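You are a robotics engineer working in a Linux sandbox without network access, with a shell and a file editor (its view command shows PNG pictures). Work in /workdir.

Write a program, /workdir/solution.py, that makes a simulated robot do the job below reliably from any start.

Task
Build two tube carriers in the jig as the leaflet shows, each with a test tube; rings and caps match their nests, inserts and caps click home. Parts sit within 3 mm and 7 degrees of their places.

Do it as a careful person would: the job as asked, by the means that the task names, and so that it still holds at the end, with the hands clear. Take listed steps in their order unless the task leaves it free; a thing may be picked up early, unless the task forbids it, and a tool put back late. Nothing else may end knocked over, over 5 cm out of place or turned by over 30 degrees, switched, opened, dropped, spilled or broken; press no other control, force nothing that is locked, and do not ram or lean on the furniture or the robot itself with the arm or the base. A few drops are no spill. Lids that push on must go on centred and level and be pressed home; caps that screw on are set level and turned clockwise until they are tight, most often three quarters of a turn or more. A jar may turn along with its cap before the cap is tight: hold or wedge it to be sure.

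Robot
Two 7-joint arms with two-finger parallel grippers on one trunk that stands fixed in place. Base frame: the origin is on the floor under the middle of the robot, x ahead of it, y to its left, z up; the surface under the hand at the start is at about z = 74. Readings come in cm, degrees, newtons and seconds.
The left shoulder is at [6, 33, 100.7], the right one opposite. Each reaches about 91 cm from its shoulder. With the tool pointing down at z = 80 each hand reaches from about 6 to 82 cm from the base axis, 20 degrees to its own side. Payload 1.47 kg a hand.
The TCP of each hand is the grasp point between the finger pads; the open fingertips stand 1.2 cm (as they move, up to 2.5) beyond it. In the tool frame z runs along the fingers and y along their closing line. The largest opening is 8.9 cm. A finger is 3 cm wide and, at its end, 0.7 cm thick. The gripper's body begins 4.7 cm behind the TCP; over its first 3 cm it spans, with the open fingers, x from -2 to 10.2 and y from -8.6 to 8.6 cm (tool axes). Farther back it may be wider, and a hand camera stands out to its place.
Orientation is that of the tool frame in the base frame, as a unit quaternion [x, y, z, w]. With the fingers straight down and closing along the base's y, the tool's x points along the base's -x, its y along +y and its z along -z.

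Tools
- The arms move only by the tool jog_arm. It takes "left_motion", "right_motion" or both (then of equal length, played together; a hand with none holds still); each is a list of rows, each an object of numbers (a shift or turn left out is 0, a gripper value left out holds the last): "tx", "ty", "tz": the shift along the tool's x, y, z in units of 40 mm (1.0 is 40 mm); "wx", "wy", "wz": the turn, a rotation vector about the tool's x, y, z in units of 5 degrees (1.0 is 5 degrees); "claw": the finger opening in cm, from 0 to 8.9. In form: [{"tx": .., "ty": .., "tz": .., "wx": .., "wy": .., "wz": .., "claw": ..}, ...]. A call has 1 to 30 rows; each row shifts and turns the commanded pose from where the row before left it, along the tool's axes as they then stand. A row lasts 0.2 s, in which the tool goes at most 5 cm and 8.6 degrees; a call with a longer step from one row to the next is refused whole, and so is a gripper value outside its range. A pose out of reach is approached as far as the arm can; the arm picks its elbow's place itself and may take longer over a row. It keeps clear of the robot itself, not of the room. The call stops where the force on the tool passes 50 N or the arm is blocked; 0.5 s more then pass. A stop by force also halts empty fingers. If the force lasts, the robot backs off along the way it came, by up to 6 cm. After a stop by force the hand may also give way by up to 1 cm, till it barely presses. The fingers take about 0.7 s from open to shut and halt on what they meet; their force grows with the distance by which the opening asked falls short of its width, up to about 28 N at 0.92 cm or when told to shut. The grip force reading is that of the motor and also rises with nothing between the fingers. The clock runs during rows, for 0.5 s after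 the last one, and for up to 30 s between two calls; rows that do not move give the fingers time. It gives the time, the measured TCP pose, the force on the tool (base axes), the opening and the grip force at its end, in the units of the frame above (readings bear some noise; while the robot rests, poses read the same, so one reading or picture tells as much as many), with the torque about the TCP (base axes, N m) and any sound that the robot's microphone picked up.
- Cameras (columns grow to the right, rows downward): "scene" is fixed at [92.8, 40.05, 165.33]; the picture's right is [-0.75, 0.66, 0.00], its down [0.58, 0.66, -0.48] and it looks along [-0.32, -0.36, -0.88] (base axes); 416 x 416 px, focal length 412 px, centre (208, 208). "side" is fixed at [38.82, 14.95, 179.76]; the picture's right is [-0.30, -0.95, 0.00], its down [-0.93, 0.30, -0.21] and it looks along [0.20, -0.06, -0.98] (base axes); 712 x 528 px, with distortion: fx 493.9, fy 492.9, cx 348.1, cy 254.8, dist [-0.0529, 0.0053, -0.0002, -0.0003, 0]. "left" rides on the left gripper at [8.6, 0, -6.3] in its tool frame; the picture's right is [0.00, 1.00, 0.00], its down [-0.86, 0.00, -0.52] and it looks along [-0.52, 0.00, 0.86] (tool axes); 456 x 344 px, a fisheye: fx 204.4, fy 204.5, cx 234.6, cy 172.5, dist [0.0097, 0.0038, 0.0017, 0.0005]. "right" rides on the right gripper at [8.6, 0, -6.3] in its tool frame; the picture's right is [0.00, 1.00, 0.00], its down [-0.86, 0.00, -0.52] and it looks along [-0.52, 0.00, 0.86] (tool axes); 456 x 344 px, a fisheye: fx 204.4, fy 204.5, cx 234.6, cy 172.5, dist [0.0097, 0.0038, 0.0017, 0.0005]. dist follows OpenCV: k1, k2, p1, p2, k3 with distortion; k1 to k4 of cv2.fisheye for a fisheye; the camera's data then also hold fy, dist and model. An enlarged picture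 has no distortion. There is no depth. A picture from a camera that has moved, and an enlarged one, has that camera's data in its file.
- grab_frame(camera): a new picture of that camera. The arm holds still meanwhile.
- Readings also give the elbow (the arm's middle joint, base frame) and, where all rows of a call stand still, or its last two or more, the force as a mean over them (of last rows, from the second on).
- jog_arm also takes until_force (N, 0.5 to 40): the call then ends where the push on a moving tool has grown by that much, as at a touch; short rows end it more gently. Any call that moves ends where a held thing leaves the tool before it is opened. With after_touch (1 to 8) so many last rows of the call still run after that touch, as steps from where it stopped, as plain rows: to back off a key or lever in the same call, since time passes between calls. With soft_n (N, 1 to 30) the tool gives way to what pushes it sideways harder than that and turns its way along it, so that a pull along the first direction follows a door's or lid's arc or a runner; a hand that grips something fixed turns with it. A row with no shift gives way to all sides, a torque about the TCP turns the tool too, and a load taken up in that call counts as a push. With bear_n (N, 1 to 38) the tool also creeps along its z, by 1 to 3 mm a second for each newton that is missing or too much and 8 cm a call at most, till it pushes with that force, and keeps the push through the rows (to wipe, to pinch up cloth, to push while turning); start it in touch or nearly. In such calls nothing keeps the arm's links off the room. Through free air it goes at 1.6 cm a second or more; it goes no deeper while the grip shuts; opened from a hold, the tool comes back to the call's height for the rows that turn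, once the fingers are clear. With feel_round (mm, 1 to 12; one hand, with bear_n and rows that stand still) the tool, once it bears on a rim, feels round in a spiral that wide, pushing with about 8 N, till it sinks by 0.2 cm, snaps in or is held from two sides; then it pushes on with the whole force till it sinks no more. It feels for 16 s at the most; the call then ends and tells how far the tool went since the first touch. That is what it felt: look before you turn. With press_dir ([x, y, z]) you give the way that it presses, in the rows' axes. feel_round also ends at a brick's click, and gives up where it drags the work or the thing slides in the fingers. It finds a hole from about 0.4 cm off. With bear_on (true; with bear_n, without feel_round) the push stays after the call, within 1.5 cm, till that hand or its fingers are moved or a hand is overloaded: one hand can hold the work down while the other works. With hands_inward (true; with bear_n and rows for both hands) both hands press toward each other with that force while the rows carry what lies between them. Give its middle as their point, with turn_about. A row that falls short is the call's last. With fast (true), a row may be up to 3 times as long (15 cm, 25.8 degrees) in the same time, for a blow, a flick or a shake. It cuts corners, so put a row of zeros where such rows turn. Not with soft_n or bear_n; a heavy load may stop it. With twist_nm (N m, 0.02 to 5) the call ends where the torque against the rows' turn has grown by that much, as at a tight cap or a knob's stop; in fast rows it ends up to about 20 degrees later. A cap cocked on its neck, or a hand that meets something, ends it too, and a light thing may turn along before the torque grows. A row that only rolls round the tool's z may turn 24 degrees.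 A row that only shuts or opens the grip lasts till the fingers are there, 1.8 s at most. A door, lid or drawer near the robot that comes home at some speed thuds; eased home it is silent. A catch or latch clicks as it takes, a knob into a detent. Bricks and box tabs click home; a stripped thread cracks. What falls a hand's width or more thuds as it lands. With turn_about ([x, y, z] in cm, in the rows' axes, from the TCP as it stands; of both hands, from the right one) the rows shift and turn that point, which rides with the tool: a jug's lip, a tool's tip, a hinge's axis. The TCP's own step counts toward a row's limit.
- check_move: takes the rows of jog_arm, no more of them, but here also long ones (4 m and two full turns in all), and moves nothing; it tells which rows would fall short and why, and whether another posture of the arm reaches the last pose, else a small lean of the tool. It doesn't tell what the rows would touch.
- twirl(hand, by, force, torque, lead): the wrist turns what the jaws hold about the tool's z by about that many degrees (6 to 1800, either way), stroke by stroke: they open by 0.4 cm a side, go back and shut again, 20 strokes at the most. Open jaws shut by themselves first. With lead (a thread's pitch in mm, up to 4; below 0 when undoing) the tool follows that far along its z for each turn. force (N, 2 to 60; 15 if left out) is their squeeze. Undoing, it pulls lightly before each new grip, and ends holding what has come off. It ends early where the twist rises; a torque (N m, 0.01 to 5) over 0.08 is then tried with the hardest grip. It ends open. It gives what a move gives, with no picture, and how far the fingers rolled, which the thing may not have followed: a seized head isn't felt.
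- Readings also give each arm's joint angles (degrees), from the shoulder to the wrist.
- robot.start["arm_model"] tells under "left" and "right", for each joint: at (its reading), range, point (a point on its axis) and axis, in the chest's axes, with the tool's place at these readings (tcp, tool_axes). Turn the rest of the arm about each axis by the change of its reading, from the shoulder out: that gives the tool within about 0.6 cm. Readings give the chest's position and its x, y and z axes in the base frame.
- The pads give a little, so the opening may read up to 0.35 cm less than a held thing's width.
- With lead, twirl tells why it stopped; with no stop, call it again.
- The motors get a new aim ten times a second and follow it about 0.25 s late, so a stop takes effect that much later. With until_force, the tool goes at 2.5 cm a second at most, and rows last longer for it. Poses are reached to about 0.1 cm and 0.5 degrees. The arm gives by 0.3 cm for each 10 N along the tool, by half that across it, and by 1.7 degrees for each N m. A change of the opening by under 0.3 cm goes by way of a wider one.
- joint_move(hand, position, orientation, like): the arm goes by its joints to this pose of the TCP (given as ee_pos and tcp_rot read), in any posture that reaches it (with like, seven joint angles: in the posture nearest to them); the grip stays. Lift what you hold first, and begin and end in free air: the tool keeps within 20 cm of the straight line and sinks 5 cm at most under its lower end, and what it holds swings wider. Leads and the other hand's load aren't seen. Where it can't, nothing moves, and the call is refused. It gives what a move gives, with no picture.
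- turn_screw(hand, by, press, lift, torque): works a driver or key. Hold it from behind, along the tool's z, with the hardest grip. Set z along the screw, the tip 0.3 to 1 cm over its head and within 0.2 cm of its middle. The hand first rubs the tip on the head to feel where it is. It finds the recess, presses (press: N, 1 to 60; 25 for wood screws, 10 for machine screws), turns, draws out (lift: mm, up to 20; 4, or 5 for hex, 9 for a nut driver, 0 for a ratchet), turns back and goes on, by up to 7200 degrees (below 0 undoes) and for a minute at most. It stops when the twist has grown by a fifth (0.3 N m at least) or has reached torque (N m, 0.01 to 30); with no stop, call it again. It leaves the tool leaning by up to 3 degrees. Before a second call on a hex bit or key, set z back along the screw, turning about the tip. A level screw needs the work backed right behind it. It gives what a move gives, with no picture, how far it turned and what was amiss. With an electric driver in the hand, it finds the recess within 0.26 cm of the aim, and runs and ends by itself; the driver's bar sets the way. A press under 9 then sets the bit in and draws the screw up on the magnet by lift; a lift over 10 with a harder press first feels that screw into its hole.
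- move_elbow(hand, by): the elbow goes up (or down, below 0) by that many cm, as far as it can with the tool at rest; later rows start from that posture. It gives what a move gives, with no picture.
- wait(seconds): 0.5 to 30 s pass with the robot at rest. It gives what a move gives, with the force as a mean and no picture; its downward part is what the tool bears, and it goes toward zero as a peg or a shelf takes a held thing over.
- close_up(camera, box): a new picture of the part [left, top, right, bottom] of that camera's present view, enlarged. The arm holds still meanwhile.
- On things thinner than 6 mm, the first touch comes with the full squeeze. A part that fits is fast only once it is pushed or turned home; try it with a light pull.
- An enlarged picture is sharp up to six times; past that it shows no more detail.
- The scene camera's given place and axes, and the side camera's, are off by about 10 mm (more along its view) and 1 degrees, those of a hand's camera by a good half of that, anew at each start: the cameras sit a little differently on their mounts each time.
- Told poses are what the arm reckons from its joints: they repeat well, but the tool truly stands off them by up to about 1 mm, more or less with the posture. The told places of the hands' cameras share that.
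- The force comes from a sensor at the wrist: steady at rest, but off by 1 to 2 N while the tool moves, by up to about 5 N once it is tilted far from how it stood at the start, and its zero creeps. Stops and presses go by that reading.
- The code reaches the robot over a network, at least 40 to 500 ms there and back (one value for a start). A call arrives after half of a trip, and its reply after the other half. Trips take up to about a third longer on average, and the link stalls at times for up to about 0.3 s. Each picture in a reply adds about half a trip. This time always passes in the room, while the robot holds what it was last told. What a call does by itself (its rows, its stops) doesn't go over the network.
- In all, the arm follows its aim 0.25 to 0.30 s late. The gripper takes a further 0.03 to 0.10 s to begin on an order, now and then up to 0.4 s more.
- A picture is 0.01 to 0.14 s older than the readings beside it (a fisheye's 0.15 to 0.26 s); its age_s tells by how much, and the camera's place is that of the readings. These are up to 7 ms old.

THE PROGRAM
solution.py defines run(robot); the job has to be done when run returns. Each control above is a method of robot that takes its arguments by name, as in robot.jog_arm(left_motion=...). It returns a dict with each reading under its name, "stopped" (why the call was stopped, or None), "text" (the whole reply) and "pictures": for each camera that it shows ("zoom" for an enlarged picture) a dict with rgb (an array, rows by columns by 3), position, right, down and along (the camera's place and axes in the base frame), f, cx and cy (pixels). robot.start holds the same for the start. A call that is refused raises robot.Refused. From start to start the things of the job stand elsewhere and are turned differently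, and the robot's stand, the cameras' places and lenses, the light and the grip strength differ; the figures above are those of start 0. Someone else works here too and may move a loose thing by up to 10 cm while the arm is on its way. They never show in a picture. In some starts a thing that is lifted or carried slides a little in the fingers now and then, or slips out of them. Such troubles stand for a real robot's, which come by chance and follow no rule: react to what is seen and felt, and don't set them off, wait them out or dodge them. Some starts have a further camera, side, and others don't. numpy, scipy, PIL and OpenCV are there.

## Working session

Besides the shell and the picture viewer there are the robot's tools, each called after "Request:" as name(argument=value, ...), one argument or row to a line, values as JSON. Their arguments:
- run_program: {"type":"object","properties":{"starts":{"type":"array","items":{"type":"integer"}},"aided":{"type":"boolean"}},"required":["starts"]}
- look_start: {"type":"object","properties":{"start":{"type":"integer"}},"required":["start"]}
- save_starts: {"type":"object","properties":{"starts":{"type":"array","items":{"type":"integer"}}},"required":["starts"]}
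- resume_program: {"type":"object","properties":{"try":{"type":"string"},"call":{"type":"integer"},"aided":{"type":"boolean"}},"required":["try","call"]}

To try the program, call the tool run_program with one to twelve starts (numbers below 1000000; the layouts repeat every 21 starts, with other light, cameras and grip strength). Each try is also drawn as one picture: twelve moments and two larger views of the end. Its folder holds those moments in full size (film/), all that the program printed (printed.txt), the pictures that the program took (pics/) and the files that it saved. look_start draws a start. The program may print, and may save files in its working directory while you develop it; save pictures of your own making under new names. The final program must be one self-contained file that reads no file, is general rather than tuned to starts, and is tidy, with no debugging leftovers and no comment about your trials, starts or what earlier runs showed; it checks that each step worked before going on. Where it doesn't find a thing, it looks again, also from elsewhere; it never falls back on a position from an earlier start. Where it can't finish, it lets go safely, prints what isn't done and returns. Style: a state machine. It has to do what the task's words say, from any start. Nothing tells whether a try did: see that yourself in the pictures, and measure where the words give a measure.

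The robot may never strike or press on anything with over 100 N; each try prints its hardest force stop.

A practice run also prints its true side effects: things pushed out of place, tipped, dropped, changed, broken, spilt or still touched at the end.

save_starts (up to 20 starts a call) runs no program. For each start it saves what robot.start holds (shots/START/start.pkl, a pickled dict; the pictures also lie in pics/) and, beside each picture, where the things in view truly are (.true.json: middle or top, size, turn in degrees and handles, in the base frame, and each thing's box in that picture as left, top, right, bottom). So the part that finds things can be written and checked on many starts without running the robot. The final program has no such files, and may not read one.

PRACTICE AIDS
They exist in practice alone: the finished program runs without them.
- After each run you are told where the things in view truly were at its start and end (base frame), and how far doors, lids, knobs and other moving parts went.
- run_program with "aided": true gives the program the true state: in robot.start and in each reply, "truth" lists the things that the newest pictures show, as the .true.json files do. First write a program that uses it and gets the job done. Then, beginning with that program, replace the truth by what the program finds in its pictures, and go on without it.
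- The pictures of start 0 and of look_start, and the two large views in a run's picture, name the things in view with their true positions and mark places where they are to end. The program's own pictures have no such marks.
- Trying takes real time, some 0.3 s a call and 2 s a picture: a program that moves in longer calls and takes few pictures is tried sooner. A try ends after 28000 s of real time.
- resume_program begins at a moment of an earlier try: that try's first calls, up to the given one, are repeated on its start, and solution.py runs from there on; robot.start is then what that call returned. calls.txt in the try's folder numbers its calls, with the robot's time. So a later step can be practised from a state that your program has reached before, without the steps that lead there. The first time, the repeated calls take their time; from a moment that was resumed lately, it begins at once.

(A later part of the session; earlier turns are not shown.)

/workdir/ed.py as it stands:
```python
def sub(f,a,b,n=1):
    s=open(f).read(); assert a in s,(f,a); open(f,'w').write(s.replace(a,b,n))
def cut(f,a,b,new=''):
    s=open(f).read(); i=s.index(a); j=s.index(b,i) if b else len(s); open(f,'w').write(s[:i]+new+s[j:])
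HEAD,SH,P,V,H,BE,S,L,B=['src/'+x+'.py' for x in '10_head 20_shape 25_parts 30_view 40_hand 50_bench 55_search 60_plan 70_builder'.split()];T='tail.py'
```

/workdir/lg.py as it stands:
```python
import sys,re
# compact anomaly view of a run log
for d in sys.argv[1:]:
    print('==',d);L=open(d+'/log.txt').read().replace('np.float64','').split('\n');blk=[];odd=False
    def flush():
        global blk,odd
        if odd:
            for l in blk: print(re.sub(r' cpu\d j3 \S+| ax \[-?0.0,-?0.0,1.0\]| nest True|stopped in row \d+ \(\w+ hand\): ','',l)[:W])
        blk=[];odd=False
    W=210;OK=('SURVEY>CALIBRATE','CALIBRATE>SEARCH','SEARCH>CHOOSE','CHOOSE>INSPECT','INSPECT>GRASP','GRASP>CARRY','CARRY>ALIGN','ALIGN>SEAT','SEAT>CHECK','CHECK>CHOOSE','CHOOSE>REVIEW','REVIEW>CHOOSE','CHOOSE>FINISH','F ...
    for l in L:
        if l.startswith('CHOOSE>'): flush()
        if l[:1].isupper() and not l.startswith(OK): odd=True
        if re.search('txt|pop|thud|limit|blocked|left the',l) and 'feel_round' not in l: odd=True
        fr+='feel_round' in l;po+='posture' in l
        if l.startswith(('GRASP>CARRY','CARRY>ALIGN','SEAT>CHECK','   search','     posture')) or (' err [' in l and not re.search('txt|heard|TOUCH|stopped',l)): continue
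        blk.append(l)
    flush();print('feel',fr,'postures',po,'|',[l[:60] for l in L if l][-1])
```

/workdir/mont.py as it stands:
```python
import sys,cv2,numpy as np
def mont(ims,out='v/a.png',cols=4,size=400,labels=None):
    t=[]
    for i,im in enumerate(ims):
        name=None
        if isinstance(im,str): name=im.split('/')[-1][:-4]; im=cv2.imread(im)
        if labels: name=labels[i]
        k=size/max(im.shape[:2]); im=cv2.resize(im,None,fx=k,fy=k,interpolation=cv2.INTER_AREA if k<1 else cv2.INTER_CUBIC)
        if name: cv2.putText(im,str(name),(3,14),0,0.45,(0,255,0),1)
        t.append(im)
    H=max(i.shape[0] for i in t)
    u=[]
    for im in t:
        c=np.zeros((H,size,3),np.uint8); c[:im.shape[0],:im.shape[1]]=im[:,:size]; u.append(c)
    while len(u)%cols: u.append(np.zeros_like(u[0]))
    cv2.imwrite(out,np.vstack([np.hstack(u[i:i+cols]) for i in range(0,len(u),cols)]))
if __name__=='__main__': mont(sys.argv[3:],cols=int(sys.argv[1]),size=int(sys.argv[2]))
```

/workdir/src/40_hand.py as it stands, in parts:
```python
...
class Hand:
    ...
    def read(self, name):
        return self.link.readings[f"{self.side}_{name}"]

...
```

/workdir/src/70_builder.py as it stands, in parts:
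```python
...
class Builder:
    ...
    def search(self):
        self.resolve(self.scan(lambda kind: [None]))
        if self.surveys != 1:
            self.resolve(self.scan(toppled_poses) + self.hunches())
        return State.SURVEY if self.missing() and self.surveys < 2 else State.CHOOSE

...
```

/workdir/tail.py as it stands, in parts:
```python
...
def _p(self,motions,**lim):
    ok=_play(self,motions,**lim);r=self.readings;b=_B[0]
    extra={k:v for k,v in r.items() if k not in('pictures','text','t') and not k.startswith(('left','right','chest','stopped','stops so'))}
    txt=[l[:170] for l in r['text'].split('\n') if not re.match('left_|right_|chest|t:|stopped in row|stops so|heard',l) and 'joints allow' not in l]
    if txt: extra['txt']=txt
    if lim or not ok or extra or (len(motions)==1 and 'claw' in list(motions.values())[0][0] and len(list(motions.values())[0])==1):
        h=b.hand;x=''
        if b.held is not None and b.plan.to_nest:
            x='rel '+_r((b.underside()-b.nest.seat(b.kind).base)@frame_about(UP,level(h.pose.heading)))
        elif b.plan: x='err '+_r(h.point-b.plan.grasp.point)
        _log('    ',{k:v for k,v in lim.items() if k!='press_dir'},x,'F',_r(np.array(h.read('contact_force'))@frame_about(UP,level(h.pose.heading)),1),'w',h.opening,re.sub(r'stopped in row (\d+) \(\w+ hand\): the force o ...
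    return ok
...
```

```bash
cd /workdir; python3 - <<'E'
from ed import *
sub(T,"k not in('pictures','text','t')","k not in('pictures','text','t','truth')")
s=open('lg.py').read().replace(".split('\\n');blk=[]",".split('\\n');L=[re.sub(r\"'truth': .*\",'',l) for l in L];L=[l for l in L if not(l.startswith('     {} ') and not re.search('stopped|heard|txt',l)) and not l.startswith('   flip')];blk=[]");open('lg.py','w').write(s)
E
python3 mont.py 4 390 runs/018_start57/o012*.jpg runs/018_start57/o024*.jpg runs/018_start16/o010*.jpg runs/018_start16/o014*.jpg $(ls runs/018_start57/pics/*zoom.png | sed -n '27,29p') $(ls runs/018_start16/pics/*zoom.png | sed -n '25p'); python3 lg.py runs/018_start48 runs/018_start15 | cut -c1-170
```

```text
== runs/018_start48
CHOOSE>INSPECT t327 blue marker ring blue right w3.8 cost 0.7 at [36.5,-22.9,74.0] tw 0 tilt 0 op 1.5 put tw -0 tilt 0 
INSPECT>GRASP t338 o021 q0.76 v1.0 d[-0.04,0.14,0.05] a0.0 
  STRESS ('marker ring', 8) tumble
CARRY>LOOK_ROUND t354  
LOOK_ROUND>SEARCH t368  
SEARCH>CHOOSE t368 missing {} holders 2 
CHOOSE>INSPECT t399 blue marker ring blue right w3.8 cost 4.3 at [47.0,-17.7,74.0] tw -21 tilt 0 op 1.5 put tw 0 tilt 0 
   anyhow marker ring q0.80 [46.7,-17.7,75.1] [-0.32,0.0,0.95] hol None
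  IDENT o025 marker ring at [47.0,-17.7,74.5] -> ('[46.7,-17.7,75.1]', '[-0.32,0.0,0.95]') TRUE [46.7,-17.6,75.1] tilt 161 yaw 88.0
INSPECT>CHOOSE t409 cpu20 j3 -21 o026 q0.33 v1.0 d[0.05,0.05,-0.0] a0.0 
CHOOSE>INSPECT t409 blue marker ring blue right w3.8 cost 3.3 at [46.9,-17.7,74.6] ax [-0.3,0.0,0.9] tw -20 tilt -32 op 1.5 put tw -0 tilt -13 
   anyhow marker ring q0.75 [46.8,-17.6,75.1] [-0.32,-0.0,0.95] hol None
  IDENT o027 marker ring at [46.7,-17.7,75.1] -> ('[46.8,-17.6,75.1]', '[-0.32,-0.0,0.95]') TRUE [46.7,-17.6,75.1] tilt 161 yaw 88.0
INSPECT>GRASP t439 cpu20 j3 93 o028 q0.60 v1.0 d[-0.14,-0.07,-0.01] a0.8 
  STRESS ('marker ring', 7) tumble
CARRY>CHECK t475  
CHECK>LOOK_ROUND t475 o029 q0.00 v0.0 d[0.0,0.0,0.0] a0.0 
LOOK_ROUND>SEARCH t481  
   anyhow marker ring q0.69 [52.9,-9.4,75.3] [-0.45,-0.12,0.89] hol None
  IDENT o030 marker ring at [53.0,-9.3,74.5] -> ('[52.9,-9.4,75.3]', '[-0.45,-0.12,0.89]') TRUE [52.9,-9.3,75.4] tilt 28 yaw 142.0
SEARCH>CHOOSE t486 cpu22 j3 58 missing {} holders 2 
CHOOSE>INSPECT t549 red insert yellow left w2.6 cost 0.0 at [52.3,-18.0,74.4] tw -0 tilt 0 op 1.5 put tw 0 tilt -0 
INSPECT>GRASP t559 o035 q0.59 v1.0 d[0.13,-0.02,0.02] a0.0 
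  STRESS ('insert', 6) tumble
CARRY>LOOK_ROUND t575  
LOOK_ROUND>SEARCH t591  
   anyhow insert q0.75 [58.1,-13.4,76.1] [-0.46,0.87,-0.2] hol None
  IDENT o036 insert at [58.7,-8.3,76.7] -> ('[58.1,-13.4,76.1]', '[-0.46,0.87,-0.2]') TRUE [57.9,-13.6,75.6] tilt 101 yaw -2.0
SEARCH>CHOOSE t600 cpu16 j3 11 missing {} holders 2 
CHOOSE>INSPECT t636 red insert blue right w3.5 cost 26.9 at [58.9,-14.9,76.4] ax [-0.5,0.9,-0.2] tw 7 tilt -8 op 1.5 put tw 0 tilt -8 nest False 
INSPECT>GRASP t641 o040 q0.87 v1.0 d[0.1,0.11,-0.28] a0.4 
CARRY>SET_DOWN t649  
     {'until_force': 3} err [-11.96,11.56,-0.07] F [0.1,0.1,-0.1] w 3.77 TOUCH10 {
SET_DOWN>CHOOSE t654  
CHOOSE>INSPECT t654 red insert blue right w2.7 cost 15.0 at [47.1,-3.3,76.0] ax [-0.6,0.8,-0.2] tw 88 tilt 24 op 1.5 put tw 0 tilt -60 nest False 
   anyhow insert q0.90 [46.1,-2.2,75.2] [-0.58,0.8,0.14] hol None
  IDENT o041 insert at [46.0,-2.0,75.6] -> ('[46.1,-2.2,75.2]', '[-0.58,0.8,0.14]') TRUE [45.9,-2.2,75.1] tilt 82 yaw 60.0
INSPECT>CHOOSE t658 o042 q0.38 v1.0 d[-0.05,-0.0,0.01] a0.8 
CHOOSE>INSPECT t658 red insert blue right w2.7 cost 11.0 at [47.1,-3.6,74.9] ax [-0.6,0.8,0.1] tw 86 tilt 24 op 1.5 put tw 0 tilt -58 nest False 
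INSPECT>GRASP t669 o043 q0.88 v1.0 d[-0.04,-0.02,0.05] a0.0 
CARRY>SET_DOWN t680  
     {'until_force': 3} err [-0.43,-2.57,0.62] F [-1.1,0.4,1.6] w 2.69 TOUCH11 {
SET_DOWN>CHOOSE t685  
CHOOSE>INSPECT t718 white tube yellow right w1.3 cost 0.0 at [71.8,-32.9,74.0] tw -0 tilt 0 op 1.5 put tw 0 tilt -0 
INSPECT>GRASP t734 o047 q0.73 v1.0 d[0.09,-0.03,0.01] a0.0 
  STRESS ('tube', 4) tumble
     {} rel [-17.6,34.42,10.74] F [-0.1,-2.2,1.3] w 1.97  {'heard': 'thud, thud', 
CARRY>LOOK_ROUND t749  
LOOK_ROUND>SEARCH t754  
   anyhow tube q0.55 [62.7,-36.1,75.3] [-0.34,-0.94,-0.08] hol None
  IDENT o048 tube at [64.4,-34.6,78.1] -> None TRUE [62.1,-37.8,75.2] tilt 79 yaw 8.0
   anyhow tube q0.43 [78.5,-21.1,77.3] [0.53,0.0,0.85] hol None
  IDENT o049 tube at [75.2,-19.7,77.8] -> None TRUE [62.8,-20.6,78.2] tilt 0 yaw -84.0
   anyhow tube q0.00 [75.5,-32.9,78.8] [0.0,0.0,1.0] hol None
  IDENT o050 tube at [75.5,-32.9,75.0] -> None TRUE [62.1,-37.8,75.2] tilt 79 yaw 8.0
   anyhow tube q0.72 [62.2,-37.8,75.2] [0.38,0.9,0.2] hol None
  IDENT o051 tube at [61.8,-37.8,74.6] -> ('[62.2,-37.8,75.2]', '[0.38,0.9,0.2]') TRUE [62.1,-37.8,75.2] tilt 79 yaw 8.0
SEARCH>CHOOSE t796 cpu39 j3 13 missing {} holders 2 
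CHOOSE>INSPECT t827 white tube blue right w7.5 cost 23.6 at [60.7,-41.2,74.5] ax [0.4,0.9,0.2] tw -18 tilt 0 op 1.4 put tw 0 tilt 0 nest False 
INSPECT>GRASP t832 o055 q0.66 v1.0 d[0.06,-0.06,0.0] a0.1 
CARRY>SET_DOWN t841  
     {'until_force': 3} err [-24.18,16.33,0.3] F [-0.3,0.0,0.4] w 7.17 TOUCH9 {
SET_DOWN>CHOOSE t846  
CHOOSE>INSPECT t846 white tube blue right w1.3 cost 2.2 at [39.1,-25.5,74.5] ax [-0.3,0.9,0.2] tw 84 tilt 16 op 1.5 put tw 0 tilt -62 
   anyhow tube q0.79 [37.6,-22.3,74.7] [-0.33,0.94,0.01] hol None
  IDENT o056 tube at [37.9,-22.0,75.2] -> ('[37.6,-22.3,74.7]', '[-0.33,0.94,0.01]') TRUE [37.5,-22.5,74.6] tilt 90 yaw 20.0
INSPECT>CHOOSE t857 o057 q0.42 v1.0 d[-0.55,-0.35,-0.01] a0.4 
CHOOSE>INSPECT t857 white tube blue right w1.3 cost 3.8 at [38.8,-25.9,74.6] ax [-0.3,0.9,0.0] tw 85 tilt 32 op 1.5 put tw 0 tilt -57 
INSPECT>GRASP t876 o058 q0.75 v1.0 d[0.02,0.06,0.01] a0.4 
ALIGN>CARRY t887 o059 q0.49 v0.9 d[-3.73,-0.01,0.87] a29.6 | q0.73 v0.6 d[-0.09,-0.08,0.01] a0.0 
ALIGN>CARRY t893 o060 q0.74 v1.0 d[1.06,0.01,-0.15] a9.5 | q0.84 v1.0 d[-0.03,-0.01,0.02] a0.1 
ALIGN>SEAT t897 o061 q0.82 v1.0 d[-0.01,0.12,0.07] a0.1 | q0.76 v1.0 d[-0.07,0.04,0.02] a0.0 
     {'until_force': 10} rel [-0.02,0.14,3.66] F [-0.6,-0.4,0.5] w 1.16  {
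     {'until_force': 7} rel [-0.23,0.05,0.16] F [-0.5,-0.6,1.4] w 1.16 TOUCH22 {
CHECK>LOOK_ROUND t908 o062 q0.66 v0.8 d[-0.22,-0.04,0.73] a0.4 
LOOK_ROUND>SEARCH t913  
   anyhow tube q0.80 [59.2,-6.2,83.9] [-0.0,-0.0,-1.0] hol None
  IDENT o063 tube at [61.5,-5.8,79.4] -> ('[59.2,-6.2,83.9]', '[-0.0,-0.0,-1.0]') TRUE [58.8,-6.4,81.5] tilt 0 yaw -41.0
SEARCH>CHOOSE t921 cpu14 j3 -19 missing {} holders 2 
CHOOSE>INSPECT t937 white tube blue left w1.3 cost 30.0 at [59.2,-6.2,87.7] ax [-0.0,-0.0,-1.0] tw 0 tilt 0 op 1.5 put tw 0 tilt 0 nest False 
   anyhow tube q0.67 [58.8,-6.4,81.7] [0.0,0.0,1.0] hol None
  IDENT o065 tube at [59.2,-6.2,83.9] -> ('[58.8,-6.4,81.7]', '[0.0,0.0,1.0]') TRUE [58.8,-6.4,81.5] tilt 0 yaw -41.0
INSPECT>CHOOSE t947 cpu13 j3 22 o066 q0.57 v1.0 d[0.14,0.36,-0.36] a0.8 
CHOOSE>INSPECT t1013 blue cap blue right w1.7 cost 6.7 at [49.3,-33.7,74.4] tw 30 tilt 8 op 1.5 put tw -0 tilt 8 
INSPECT>GRASP t1020 o073 q0.90 v1.0 d[0.03,-0.05,-0.0] a0.0 
ALIGN>SEAT t1029 o074 q0.83 v0.8 d[0.11,0.12,0.02] a1.9 | q0.82 v0.8 d[0.06,0.05,0.01] a0.4 
  STRESS ('cap', 1) seat
CHECK>PRESS t1037 o075 q0.90 v1.0 d[0.05,-0.04,0.13] a0.4 
     {'until_force': 9} err [8.11,26.41,10.34] F [-0.1,0.0,2.0] w 0.0 TOUCH9 {'heard': 'snap', 
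PRESS>CHECK t1046  
CHECK>CHOOSE t1046 o076 q0.86 v1.0 d[-0.05,0.02,0.02] a0.4 
feel 1 postures 9 | FINISH>DONE t1057 cpu0 j3 -29  
== runs/018_start15
CHOOSE>INSPECT t362 red insert yellow right w2.6 cost 0.0 at [54.9,-18.7,74.4] tw -0 tilt 0 op 1.5 put tw 0 tilt 0 
INSPECT>GRASP t366 o026 q0.64 v1.0 d[0.15,-0.0,0.03] a0.0 
  STRESS ('insert', 6) tumble
CARRY>CHECK t382  
CHECK>LOOK_ROUND t382 o027 q0.00 v0.0 d[0.0,0.0,0.0] a0.0 
LOOK_ROUND>SEARCH t387  
   anyhow insert q0.88 [50.8,0.2,75.2] [0.98,0.15,0.14] hol None
  IDENT o028 insert at [51.8,0.0,75.8] -> ('[50.8,0.2,75.2]', '[0.98,0.15,0.14]') TRUE [50.7,0.2,75.1] tilt 82 yaw -81.0
SEARCH>CHOOSE t390 cpu13 j3 30 missing {} holders 2 
CHOOSE>INSPECT t436 red insert blue left w3.5 cost 22.3 at [49.1,-0.1,74.9] ax [1.0,0.1,0.1] tw -46 tilt 0 op 1.5 put tw 0 tilt 0 nest False 
INSPECT>GRASP t445 o033 q0.90 v1.0 d[-0.08,0.19,0.02] a0.2 
CARRY>SET_DOWN t454  
     {'until_force': 3} err [-12.92,5.71,0.02] F [0.6,-0.8,0.1] w 3.6 TOUCH10 {
SET_DOWN>CHOOSE t459  
CHOOSE>INSPECT t459 red insert blue right w2.7 cost 10.4 at [37.0,4.7,75.0] ax [0.6,0.8,0.1] tw -1 tilt 24 op 1.5 put tw 0 tilt -58 nest False 
INSPECT>GRASP t470 o034 q0.86 v1.0 d[-0.06,-0.11,0.04] a0.3 
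CARRY>SET_DOWN t480  
     {'until_force': 3} err [-2.54,-3.0,0.79] F [0.8,-0.2,0.9] w 2.72 TOUCH10 {
SET_DOWN>CHOOSE t485  
CHOOSE>INSPECT t570 yellow cap yellow right w1.7 cost 1.3 at [63.3,-12.2,74.0] tw 80 tilt 0 op 1.5 put tw 0 tilt 0 
   anyhow cap q0.92 [63.3,-12.3,74.8] [0.01,1.0,-0.01] hol 0.010595231799961247
  IDENT o044 cap at [63.3,-12.2,74.8] -> ('[63.3,-12.3,74.8]', '[0.01,1.0,-0.01]') TRUE [63.2,-12.2,74.8] tilt 90 yaw 0.0
INSPECT>CHOOSE t583 o045 q0.43 v1.0 d[0.26,-0.04,0.04] a0.0 
CHOOSE>INSPECT t583 blue cap blue right w1.7 cost 5.0 at [68.6,-20.3,74.0] tw -10 tilt -24 op 1.5 put tw -0 tilt -24 
INSPECT>GRASP t597 o046 q0.89 v1.0 d[0.12,0.14,0.0] a0.0 
  STRESS ('cap', 2) tumble
     {} rel [-7.47,8.53,6.54] F [0.9,0.0,0.5] w 2.4  {'heard': 'thud', 
CARRY>LOOK_ROUND t613  
LOOK_ROUND>SEARCH t626  
SEARCH>CHOOSE t626 missing {} holders 2 
CHOOSE>INSPECT t626 cpu14 j3 50 blue cap blue left w1.7 cost 4.1 at [48.9,-12.6,74.0] tw -40 tilt 8 op 1.5 put tw -0 tilt 8 
   anyhow cap q0.83 [48.8,-12.8,74.8] [0.86,0.5,0.01] hol None
  IDENT o047 cap at [48.9,-12.6,74.8] -> ('[48.8,-12.8,74.8]', '[0.86,0.5,0.01]') TRUE [48.9,-12.7,74.8] tilt 90 yaw 121.0
INSPECT>CHOOSE t651 o048 q0.34 v1.0 d[-0.26,-0.06,-0.01] a0.0 
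CHOOSE>INSPECT t651 yellow cap yellow right w1.7 cost 22.4 at [63.3,-13.1,74.9] ax [0.0,1.0,-0.0] tw 70 tilt 0 op 1.5 put tw 0 tilt -0 nest False 
INSPECT>GRASP t672 o049 q0.90 v1.0 d[0.0,-0.01,0.02] a0.3 
CARRY>SET_DOWN t681  
     {'until_force': 3} err [-25.33,-5.82,-0.16] F [0.7,0.2,0.7] w 1.63 TOUCH11 {
SET_DOWN>CHOOSE t686  
CHOOSE>INSPECT t717 blue cap blue right w1.5 cost 33.9 at [48.2,-13.2,74.8] ax [0.9,0.5,0.0] tw 96 tilt -60 op 1.5 put tw -41 tilt -60 nest False 
INSPECT>GRASP t735 o053 q0.93 v1.0 d[-0.09,0.17,0.02] a0.6 
CARRY>SET_DOWN t753  
     {'until_force': 3} err [-12.68,-3.96,0.06] F [0.6,0.5,0.7] w 1.56 TOUCH11 {
SET_DOWN>CHOOSE t759  
CHOOSE>INSPECT t759 blue cap blue left w1.7 cost 3.4 at [38.2,-17.3,74.8] ax [-0.3,-1.0,-0.0] tw -46 tilt 32 op 1.5 put tw 0 tilt -58 
INSPECT>GRASP t768 o054 q0.92 v1.0 d[-0.03,0.06,-0.04] a0.8 
ALIGN>SEAT t779 o055 q0.88 v1.0 d[-0.06,0.03,0.04] a0.9 | q0.56 v0.7 d[0.22,0.26,-0.0] a0.9 
  STRESS ('cap', 1) seat
     {} rel [0.02,0.04,3.85] F [0.6,-0.9,0.9] w 2.36  {'heard': 'thud', 
CHECK>LOOK_ROUND t787 o056 q0.00 v0.0 d[0.0,0.0,0.0] a0.0 
LOOK_ROUND>SEARCH t794  
   anyhow cap q0.55 [45.4,-3.4,77.0] [-0.93,0.37,0.07] hol None
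  IDENT o057 cap at [45.2,-3.1,76.5] -> ('[45.4,-3.4,77.0]', '[-0.93,0.37,0.07]') TRUE [45.3,-3.1,76.4] tilt 90 yaw -111.0
SEARCH>CHOOSE t797 missing {} holders 2 
CHOOSE>INSPECT t808 blue cap blue right w1.7 cost 7.7 at [46.2,-3.6,76.9] ax [-0.9,0.4,0.1] tw 121 tilt 24 op 1.5 put tw 0 tilt -62 
   anyhow cap q0.75 [45.4,-3.1,76.5] [0.93,-0.37,0.01] hol None
  IDENT o059 cap at [45.4,-3.4,77.0] -> ('[45.4,-3.1,76.5]', '[0.93,-0.37,0.01]') TRUE [45.3,-3.1,76.4] tilt 90 yaw -111.0
INSPECT>CHOOSE t827 o060 q0.82 v1.0 d[-0.37,0.26,-0.37] a1.5 
CHOOSE>INSPECT t827 blue cap blue left w1.7 cost 25.3 at [44.7,-2.8,76.5] ax [0.9,-0.4,0.0] tw 21 tilt -8 op 1.5 put tw 0 tilt -8 nest False 
INSPECT>GRASP t848 o061 q0.87 v1.0 d[0.03,0.15,-0.0] a0.9 
CARRY>SET_DOWN t856  
     {'until_force': 3} err [-7.31,7.27,-1.66] F [0.2,-0.6,0.5] w 1.72 TOUCH10 {
SET_DOWN>CHOOSE t861  
CHOOSE>INSPECT t861 blue cap blue left w1.7 cost 14.7 at [37.4,4.5,74.8] ax [0.7,-0.7,-0.0] tw 0 tilt 0 op 1.5 put tw 0 tilt -50 nest False 
INSPECT>GRASP t863 o062 q0.89 v1.0 d[0.07,0.17,0.02] a0.8 
CARRY>SET_DOWN t871  
     {'until_force': 3} err [-1.2,1.35,0.48] F [0.8,-0.9,1.3] w 1.68 TOUCH11 {
SET_DOWN>CHOOSE t876  
CHOOSE>INSPECT t876 blue cap blue left w1.7 cost 0.0 at [38.0,4.0,74.0] tw 0 tilt 0 op 1.5 put tw 0 tilt -0 
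   anyhow cap q0.89 [39.0,3.8,74.8] [0.73,-0.68,-0.01] hol 0.1617341568033327
  IDENT o063 cap at [38.0,4.0,74.8] -> ('[39.0,3.8,74.8]', '[0.73,-0.68,-0.01]') TRUE [38.9,3.9,74.8] tilt 90 yaw -132.0
INSPECT>CHOOSE t880 o064 q0.48 v1.0 d[-0.72,-0.49,0.03] a0.0 
CHOOSE>INSPECT t880 blue cap blue left w1.7 cost 14.9 at [38.4,4.3,74.9] ax [0.7,-0.7,-0.0] tw -1 tilt 0 op 1.5 put tw 0 tilt -51 nest False 
INSPECT>GRASP t886 o065 q0.90 v1.0 d[0.04,0.0,-0.0] a0.4 
CARRY>SET_DOWN t894  
     {'until_force': 3} err [-2.28,1.43,0.4] F [0.7,-0.8,1.3] w 1.63 TOUCH11 {
SET_DOWN>CHOOSE t899  
CHOOSE>INSPECT t899 blue cap blue left w1.7 cost 0.0 at [38.0,4.0,74.0] tw 0 tilt 0 op 1.5 put tw 0 tilt -0 
   anyhow cap q0.62 [37.3,4.6,74.8] [-0.0,-0.0,-1.0] hol None
  IDENT o066 cap at [38.0,4.0,74.8] -> ('[37.3,4.6,74.8]', '[-0.0,-0.0,-1.0]') TRUE [37.2,4.7,74.8] tilt 0 yaw -159.0
INSPECT>CHOOSE t903 o067 q0.88 v1.0 d[0.96,0.03,-0.01] a0.0 
CHOOSE>INSPECT t903 blue cap None left w1.7 cost 30.0 at [37.3,4.6,75.5] ax [-0.0,-0.0,-1.0] tw 0 tilt 0 op 1.5 put tw 0 tilt 0 nest False 
  IDENT o068 cap at [37.3,4.6,74.8] -> ('[37.2,4.6,74.8]', '[-0.0,0.0,1.0]') TRUE [37.2,4.7,74.8] tilt 0 yaw -159.0
INSPECT>CHOOSE t910 o069 q0.62 v1.0 d[-0.07,0.01,-0.01] a5.2 
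CHOOSE>INSPECT t910 blue cap blue left w1.7 cost 0.0 at [37.2,4.6,74.0] tw 0 tilt 0 op 1.5 put tw 0 tilt 0 
   anyhow cap q0.62 [37.3,4.5,74.8] [-0.0,-0.0,-1.0] hol None
  IDENT o070 cap at [37.2,4.6,74.8] -> ('[37.3,4.5,74.8]', '[-0.0,-0.0,-1.0]') TRUE [37.2,4.7,74.8] tilt 0 yaw -159.0
INSPECT>CHOOSE t913 o071 q0.86 v1.0 d[0.0,0.01,-0.01] a0.0 
CHOOSE>INSPECT t913 blue cap None left w1.7 cost 30.0 at [37.3,4.5,75.5] ax [-0.0,-0.0,-1.0] tw 0 tilt 0 op 1.5 put tw 0 tilt 0 nest False 
  IDENT o072 cap at [37.3,4.5,74.8] -> ('[37.2,4.7,74.8]', '[-0.0,0.0,1.0]') TRUE [37.2,4.7,74.8] tilt 0 yaw -159.0
INSPECT>CHOOSE t921 o073 q0.62 v1.0 d[-0.01,-0.02,-0.01] a5.1 
feel 0 postures 6 | FINISH>DONE t957 cpu0 j3 44  
```

View /workdir/v/a.png

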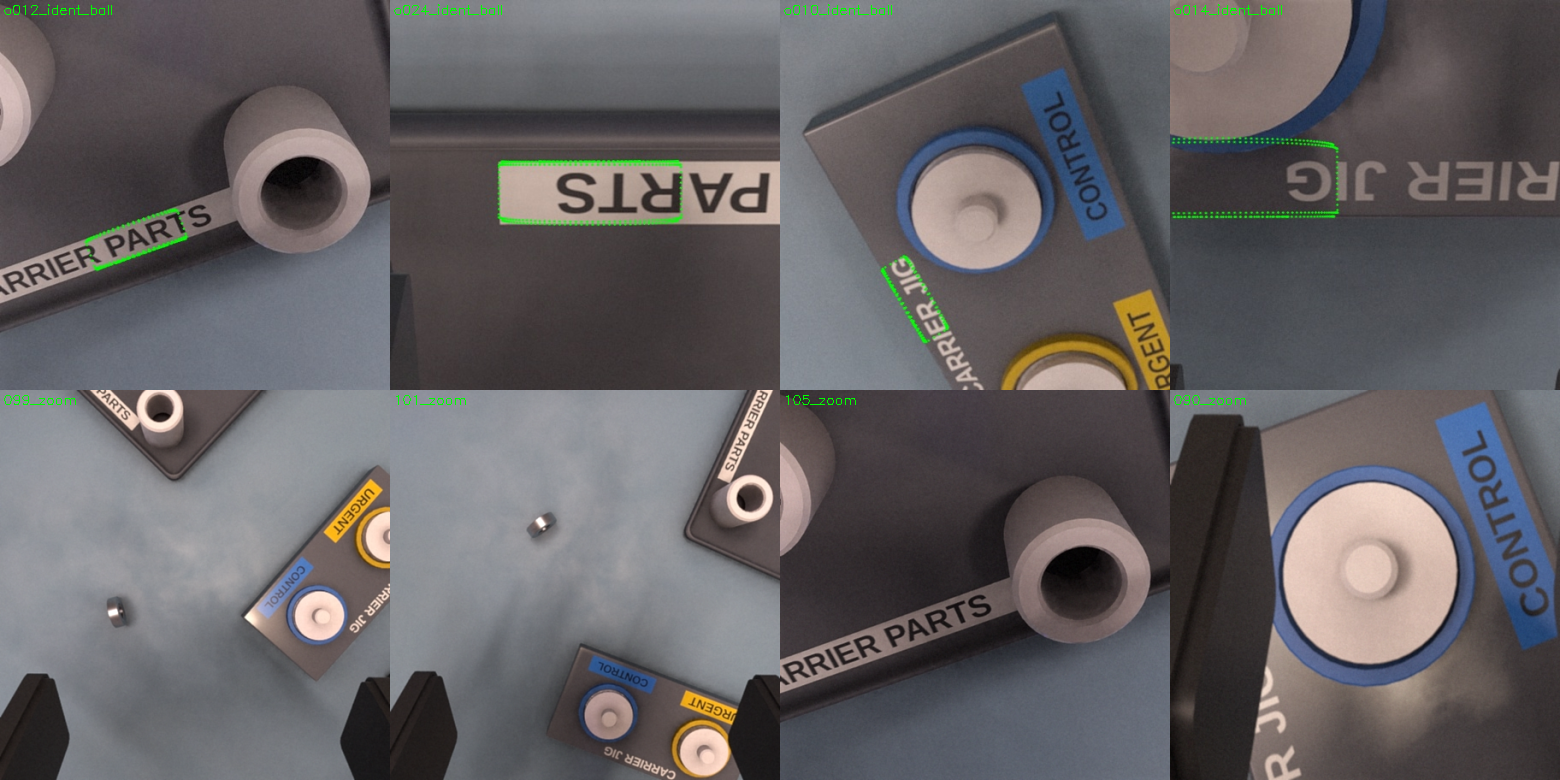

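```bash
cd /workdir; python3 lg.py runs/018_start10 | cut -c1-165 | grep -v "until_force\|SET_DOWN>\|CARRY>SET\|LOOK_ROUND>SEARCH" > /tmp/l10; wc -l /tmp/l10; grep -n STRESS /tmp/l10; sed -n '/STRESS (.tube/,$p' /tmp/l10 | head -50; grep -h "flip cap\|flip foot" runs/018_*/log.txt | cut -c1-100 | sed 's/TRUE \[[^]]*\]//' | sort | awk '{printf "%s | ", $0} NR%2==0{print ""}' | sed 's/   flip //g'
```

```text
349 /tmp/l10
7:  STRESS ('foot', 13) seat
20:  STRESS ('ballast ring', 12) seat
37:  STRESS ('marker ring', 8) carry
42:  STRESS ('insert', 5) tumble
59:  STRESS ('tube', 4) tumble
  STRESS ('tube', 4) tumble
     {} rel [-10.15,5.82,12.46] F [-0.0,0.4,-0.3] w 1.97  {'heard': 'thud, thud', 
CARRY>LOOK_ROUND t768  
   anyhow tube q0.44 [84.9,2.2,77.7] [-0.05,-0.2,0.98] hol None
  IDENT o055 tube at [83.1,-2.7,77.7] -> None TRUE [65.2,-14.7,76.2] tilt 89 yaw 170.0
   anyhow tube q0.60 [66.6,-5.4,76.7] [0.11,-0.99,0.13] hol None
  IDENT o056 tube at [71.3,-6.8,75.0] -> ('[66.6,-5.4,76.7]', '[0.11,-0.99,0.13]') TRUE [65.2,-14.7,76.2] tilt 89 yaw 170.0
SEARCH>CHOOSE t810 cpu51 j3 14 missing {} holders 2 
CHOOSE>INSPECT t810 white tube yellow right w1.3 cost 22.3 at [66.1,-1.7,76.2] ax [0.1,-1.0,0.1] tw 75 tilt 0 op 1.5 put tw 0 tilt 0 nest False 
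   anyhow tube q0.43 [64.8,-2.3,81.1] [-0.12,-0.34,-0.93] hol None
  IDENT o057 tube at [66.6,-5.4,76.7] -> None TRUE [65.2,-14.7,76.2] tilt 89 yaw 170.0
INSPECT>LOOK_ROUND t821 cpu10 j3 29 o058 q0.18 v1.0 d[0.92,-0.61,-0.09] a1.5 
   anyhow tube q0.46 [65.4,-14.7,76.4] [0.14,0.99,0.02] hol None
  IDENT o059 tube at [65.8,-12.6,79.4] -> None TRUE [65.2,-14.7,76.2] tilt 89 yaw 170.0
   anyhow tube q0.40 [68.7,-7.6,86.5] [-0.04,0.11,0.99] hol None
  IDENT o060 tube at [66.1,-5.3,79.5] -> None TRUE [65.2,-14.7,76.2] tilt 89 yaw 170.0
   anyhow tube q0.36 [67.3,-12.0,84.1] [-0.15,0.58,0.8] hol None
  IDENT o061 tube at [65.3,-14.7,76.3] -> None TRUE [65.2,-14.7,76.2] tilt 89 yaw 170.0
   anyhow tube q0.39 [66.7,-2.0,85.6] [-0.2,-0.41,-0.89] hol None
  IDENT o062 tube at [62.7,-4.0,76.7] -> None TRUE [65.2,-14.7,76.2] tilt 89 yaw 170.0
   anyhow tube q0.24 [60.3,-8.7,77.6] [-0.06,0.99,-0.11] hol None
  IDENT o063 tube at [59.7,-7.2,76.3] -> None TRUE [65.2,-14.7,76.2] tilt 89 yaw 170.0
   anyhow tube q0.51 [65.7,-12.8,76.6] [-0.18,-0.98,-0.08] hol None
  IDENT o064 tube at [62.8,-12.0,76.7] -> None TRUE [65.2,-14.7,76.2] tilt 89 yaw 170.0
SEARCH>SURVEY t920 cpu108 j3 20 missing {('tube', 'white'): 1} holders 2 
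SURVEY>SEARCH t945  
   anyhow tube q0.47 [89.8,9.0,77.6] [-0.23,-0.18,0.96] hol None
  IDENT o065 tube at [87.9,9.3,77.7] -> None TRUE [65.2,-14.7,76.2] tilt 89 yaw 170.0
   anyhow tube q0.24 [61.3,-12.0,77.8] [0.28,0.95,-0.14] hol None
  IDENT o066 tube at [59.2,-15.3,79.5] -> None TRUE [65.2,-14.7,76.2] tilt 89 yaw 170.0
   anyhow tube q0.50 [88.0,5.8,75.5] [0.21,0.98,0.01] hol None
  IDENT o067 tube at [92.2,8.8,77.7] -> None TRUE [65.2,-14.7,76.2] tilt 89 yaw 170.0
   anyhow tube q0.52 [86.6,0.2,77.2] [0.11,0.98,0.13] hol None
  IDENT o068 tube at [82.5,-2.4,77.8] -> None TRUE [65.2,-14.7,76.2] tilt 89 yaw 170.0
SEARCH>SURVEY t988 cpu27 j3 7 missing {('tube', 'white'): 1} holders 2 
SURVEY>SEARCH t1012  
   anyhow tube q0.33 [60.2,-2.1,77.9] [-0.04,1.0,-0.07] hol None
  IDENT o069 tube at [59.1,-2.3,79.4] -> None TRUE [65.2,-14.7,76.2] tilt 89 yaw 170.0
   anyhow tube q0.41 [86.5,-2.6,80.5] [-0.13,0.6,0.79] hol None
  IDENT o070 tube at [83.1,-2.4,77.8] -> None TRUE [65.2,-14.7,76.2] tilt 89 yaw 170.0
   anyhow tube q0.41 [89.7,7.8,82.3] [0.53,-0.09,0.84] hol None
  IDENT o071 tube at [93.6,9.1,77.8] -> None TRUE [65.2,-14.7,76.2] tilt 89 yaw 170.0
   anyhow tube q0.41 [66.7,-7.3,77.6] [0.03,-1.0,0.05] hol None
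  IDENT o072 tube at [65.9,-8.7,76.3] -> None TRUE [65.2,-14.7,76.2] tilt 89 yaw 170.0
   anyhow tube q0.46 [54.6,12.9,75.4] [0.06,0.99,0.13] hol None
  IDENT o073 tube at [54.1,15.9,75.0] -> None TRUE [65.2,-14.7,76.2] tilt 89 yaw 170.0
   anyhow tube q0.47 [55.3,16.3,76.8] [-0.21,0.84,-0.51] hol None
  IDENT o074 tube at [54.1,13.5,75.0] -> None TRUE [65.2,-14.7,76.2] tilt 89 yaw 170.0
   anyhow tube q0.52 [56.9,-33.1,76.1] [0.04,-1.0,0.06] hol None
  IDENT o075 tube at [55.7,-33.2,75.0] -> None TRUE [40.6,-24.4,77.8] tilt 0 yaw -157.0
cap q0.41 ratio 0.90 [-0.129, None]  tilt 90 yaw 0.0 | cap q0.44 ratio 0.88 [0.038, None]  tilt 90 yaw -132.0 | 
cap q0.51 ratio 0.58 [0.103, None]  tilt 90 yaw -15.0 | cap q0.52 ratio 1.06 [0.2, None]  tilt 0 yaw -159.0 | 
cap q0.52 ratio 1.07 [0.205, None]  tilt 0 yaw -159.0 | cap q0.55 ratio 0.67 [0.178, None]  tilt 90 yaw -111.0 | 
cap q0.55 ratio 1.08 [0.202, None]  tilt 0 yaw -159.0 | cap q0.58 ratio 0.69 [0.02, None]  tilt 90 yaw 0.0 | 
cap q0.59 ratio 0.63 [0.11, None]  tilt 0 yaw -29.0 | cap q0.60 ratio 0.64 [0.096, None]  tilt 0 yaw -164.0 | 
cap q0.60 ratio 0.67 [-0.216, None]  tilt 0 yaw 62.0 | cap q0.62 ratio 0.73 [0.177, None]  tilt 90 yaw -132.0 | 
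cap q0.62 ratio 0.73 [0.182, None]  tilt 90 yaw -132.0 | cap q0.63 ratio 0.74 [0.018, None]  tilt 90 yaw -65.0 | 
cap q0.68 ratio 1.12 [None, 0.167]  tilt 0 yaw -159.0 | cap q0.68 ratio 1.13 [None, 0.172]  tilt 0 yaw -159.0 | 
cap q0.71 ratio 1.64 [0.637, None]  tilt 90 yaw -111.0 | cap q0.80 ratio 0.85 [None, None]  tilt 90 yaw 121.0 | 
foot q0.55 ratio 0.53 [None, 0.214]  tilt 0 yaw -37.0 | foot q0.55 ratio 0.54 [None, 0.181]  tilt 0 yaw 76.0 | 
foot q0.62 ratio 0.52 [None, 0.184]  tilt 0 yaw -105.0 | foot q0.63 ratio 0.52 [None, 0.203]  tilt 0 yaw 104.0 | 
foot q0.65 ratio 0.57 [None, 0.235]  tilt 0 yaw 52.0 | foot q0.66 ratio 0.52 [None, 0.209]  tilt 0 yaw 52.0 | 
foot q0.66 ratio 0.59 [None, 0.231]  tilt 0 yaw 104.0 | foot q0.73 ratio 0.53 [None, 0.219]  tilt 0 yaw 140.0 | 
foot q0.73 ratio 0.56 [None, 0.248]  tilt 0 yaw 110.0 | foot q0.80 ratio 0.60 [None, 0.115]  tilt 0 yaw -62.0 | 
foot q0.81 ratio 0.57 [None, 0.231]  tilt 0 yaw -178.0 | foot q0.84 ratio 0.55 [None, 0.183]  tilt 17 yaw 40.0 | 
foot q0.84 ratio 0.55 [None, 0.191]  tilt 0 yaw 82.0 | 
```

```bash
cd /workdir; R=runs/018_start10; python3 mont.py 4 390 $R/o056*.jpg $R/o059*.jpg $R/o061*.jpg $R/o064*.jpg runs/018_start48/o048*.jpg runs/018_start48/o062*.jpg runs/018_start15/o066*.jpg runs/018_start15/o059*.jpg; sed -n 1,58p /tmp/l10 | grep -v "^INSPECT>GRASP\|anyhow"
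```

```text
== runs/018_start10
CHOOSE>INSPECT t133 white foot blue left w1.2 cost 1.7 at [64.0,33.9,74.0] tw 0 tilt -8 op 1.5 put tw -0 tilt -8 
  IDENT o004 foot at [64.0,33.9,74.9] -> ('[63.7,33.6,74.8]', '[0.0,0.0,1.0]') TRUE [63.8,33.8,74.9] tilt 0 yaw 76.0
ALIGN>SEAT t157 o006 q0.50 v0.6 d[-0.12,0.22,0.05] a1.3 | q0.76 v1.0 d[0.07,0.23,0.01] a0.0 
  STRESS ('foot', 13) seat
CHECK>LOOK_ROUND t167 o007 q0.38 v0.9 d[-0.19,0.32,0.25] a2.8 
  IDENT o008 foot at [62.8,-12.0,76.7] -> ('[62.1,-11.5,77.1]', '[0.24,-0.17,0.95]') TRUE [62.0,-11.4,77.0] tilt 17 yaw 40.0
SEARCH>CHOOSE t211 cpu118 j3 30 missing {} holders 2 
CHOOSE>INSPECT t229 white foot blue right w1.2 cost 2.2 at [61.9,-11.3,76.3] ax [0.2,-0.2,1.0] tw -60 tilt 16 op 1.5 put tw -0 tilt -1 
ALIGN>CARRY t244 o011 q0.52 v0.8 d[-0.22,0.05,-0.15] a3.7 | q0.71 v1.0 d[0.02,-0.07,0.01] a0.0 
ALIGN>SEAT t248 o012 q0.50 v0.8 d[0.04,0.02,-0.05] a0.1 | q0.70 v1.0 d[0.03,-0.04,0.01] a0.0 
CHECK>CHOOSE t261 o013 q0.76 v0.9 d[0.07,-0.1,0.04] a0.4 
CHOOSE>INSPECT t261 steel ballast ring yellow left w2.5 cost 0.9 at [49.3,15.6,74.0] tw 20 tilt 0 op 1.5 put tw -0 tilt -0 
ALIGN>SEAT t284 o015 q0.70 v0.9 d[-0.03,0.2,-0.01] a0.3 | q0.64 v0.8 d[0.05,0.24,0.03] a0.1 
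  STRESS ('ballast ring', 12) seat
CHECK>LOOK_ROUND t292 o016 q0.34 v1.0 d[0.35,0.14,0.18] a2.8 
  IDENT o017 ballast ring at [62.7,-4.0,76.7] -> ('[61.9,-3.6,77.5]', '[-0.36,0.26,0.9]') TRUE [62.0,-3.5,77.5] tilt 27 yaw -11.0
SEARCH>CHOOSE t330 cpu39 j3 22 missing {} holders 2 
CHOOSE>INSPECT t434 white body blue left w3.2 cost 2.4 at [83.9,21.2,74.0] tw -0 tilt -24 op 1.5 put tw 0 tilt -24 
  IDENT o028 body at [83.9,21.2,75.8] -> ('[83.6,20.9,75.8]', '[0.0,0.0,1.0]') TRUE [83.6,21.1,75.8] tilt 0 yaw 55.0
GRASP>CHOOSE t461  
CHOOSE>INSPECT t461 white body blue left w3.2 cost 2.5 at [83.6,20.9,74.0] tw -40 tilt -24 op 1.5 put tw 0 tilt -24 
  IDENT o030 body at [83.6,20.9,75.8] -> None TRUE [78.9,18.4,75.8] tilt 0 yaw 56.0
INSPECT>LOOK_ROUND t463 o031 q0.00 v0.0 d[0.0,0.0,0.0] a0.0 
SEARCH>CHOOSE t473 missing {} holders 2 
CHOOSE>INSPECT t502 blue marker ring blue right w3.8 cost 0.7 at [46.0,-29.4,74.0] tw -10 tilt 0 op 1.5 put tw 0 tilt -0 
  STRESS ('marker ring', 8) carry
CARRY>LOOK_ROUND t524  
SEARCH>CHOOSE t529 missing {} holders 2 
CHOOSE>INSPECT t611 red insert blue right w2.6 cost 0.1 at [72.8,-28.0,74.4] tw 40 tilt 0 op 1.5 put tw -0 tilt 0 
  STRESS ('insert', 5) tumble
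CARRY>LOOK_ROUND t628  
  IDENT o046 insert at [75.9,-25.5,75.7] -> ('[76.1,-25.2,75.4]', '[0.37,0.93,-0.03]') TRUE [76.0,-25.1,75.1] tilt 82 yaw 161.0
SEARCH>CHOOSE t637 missing {} holders 2 
CHOOSE>INSPECT t637 red insert blue right w3.5 cost 29.2 at [75.4,-26.9,75.4] ax [0.4,0.9,-0.0] tw -29 tilt -52 op 1.5 put tw 0 tilt -52 nest False 
INSPECT>CHOOSE t654 o047 q0.85 v1.0 d[0.05,-0.07,-0.29] a9.6 
CHOOSE>INSPECT t654 red insert blue right w3.5 cost 28.5 at [75.4,-26.8,75.1] ax [0.4,0.9,0.1] tw -31 tilt -52 op 1.5 put tw 0 tilt -52 nest False 
CARRY>LOOK_ROUND t668  
  IDENT o049 insert at [44.3,-11.3,75.2] -> ('[44.4,-11.3,75.2]', '[-0.42,0.9,0.14]') TRUE [44.3,-11.3,75.1] tilt 82 yaw -150.0
SEARCH>CHOOSE t691 cpu13 j3 -6 missing {} holders 2 
CHOOSE>INSPECT t691 red insert blue right w2.7 cost 11.0 at [45.1,-12.9,74.9] ax [-0.4,0.9,0.1] tw 83 tilt 24 op 1.5 put tw 0 tilt -58 nest False 
CHOOSE>INSPECT t747 white tube yellow right w1.3 cost 0.0 at [71.9,-12.4,74.0] tw 0 tilt 0 op 1.5 put tw -0 tilt -0 
```

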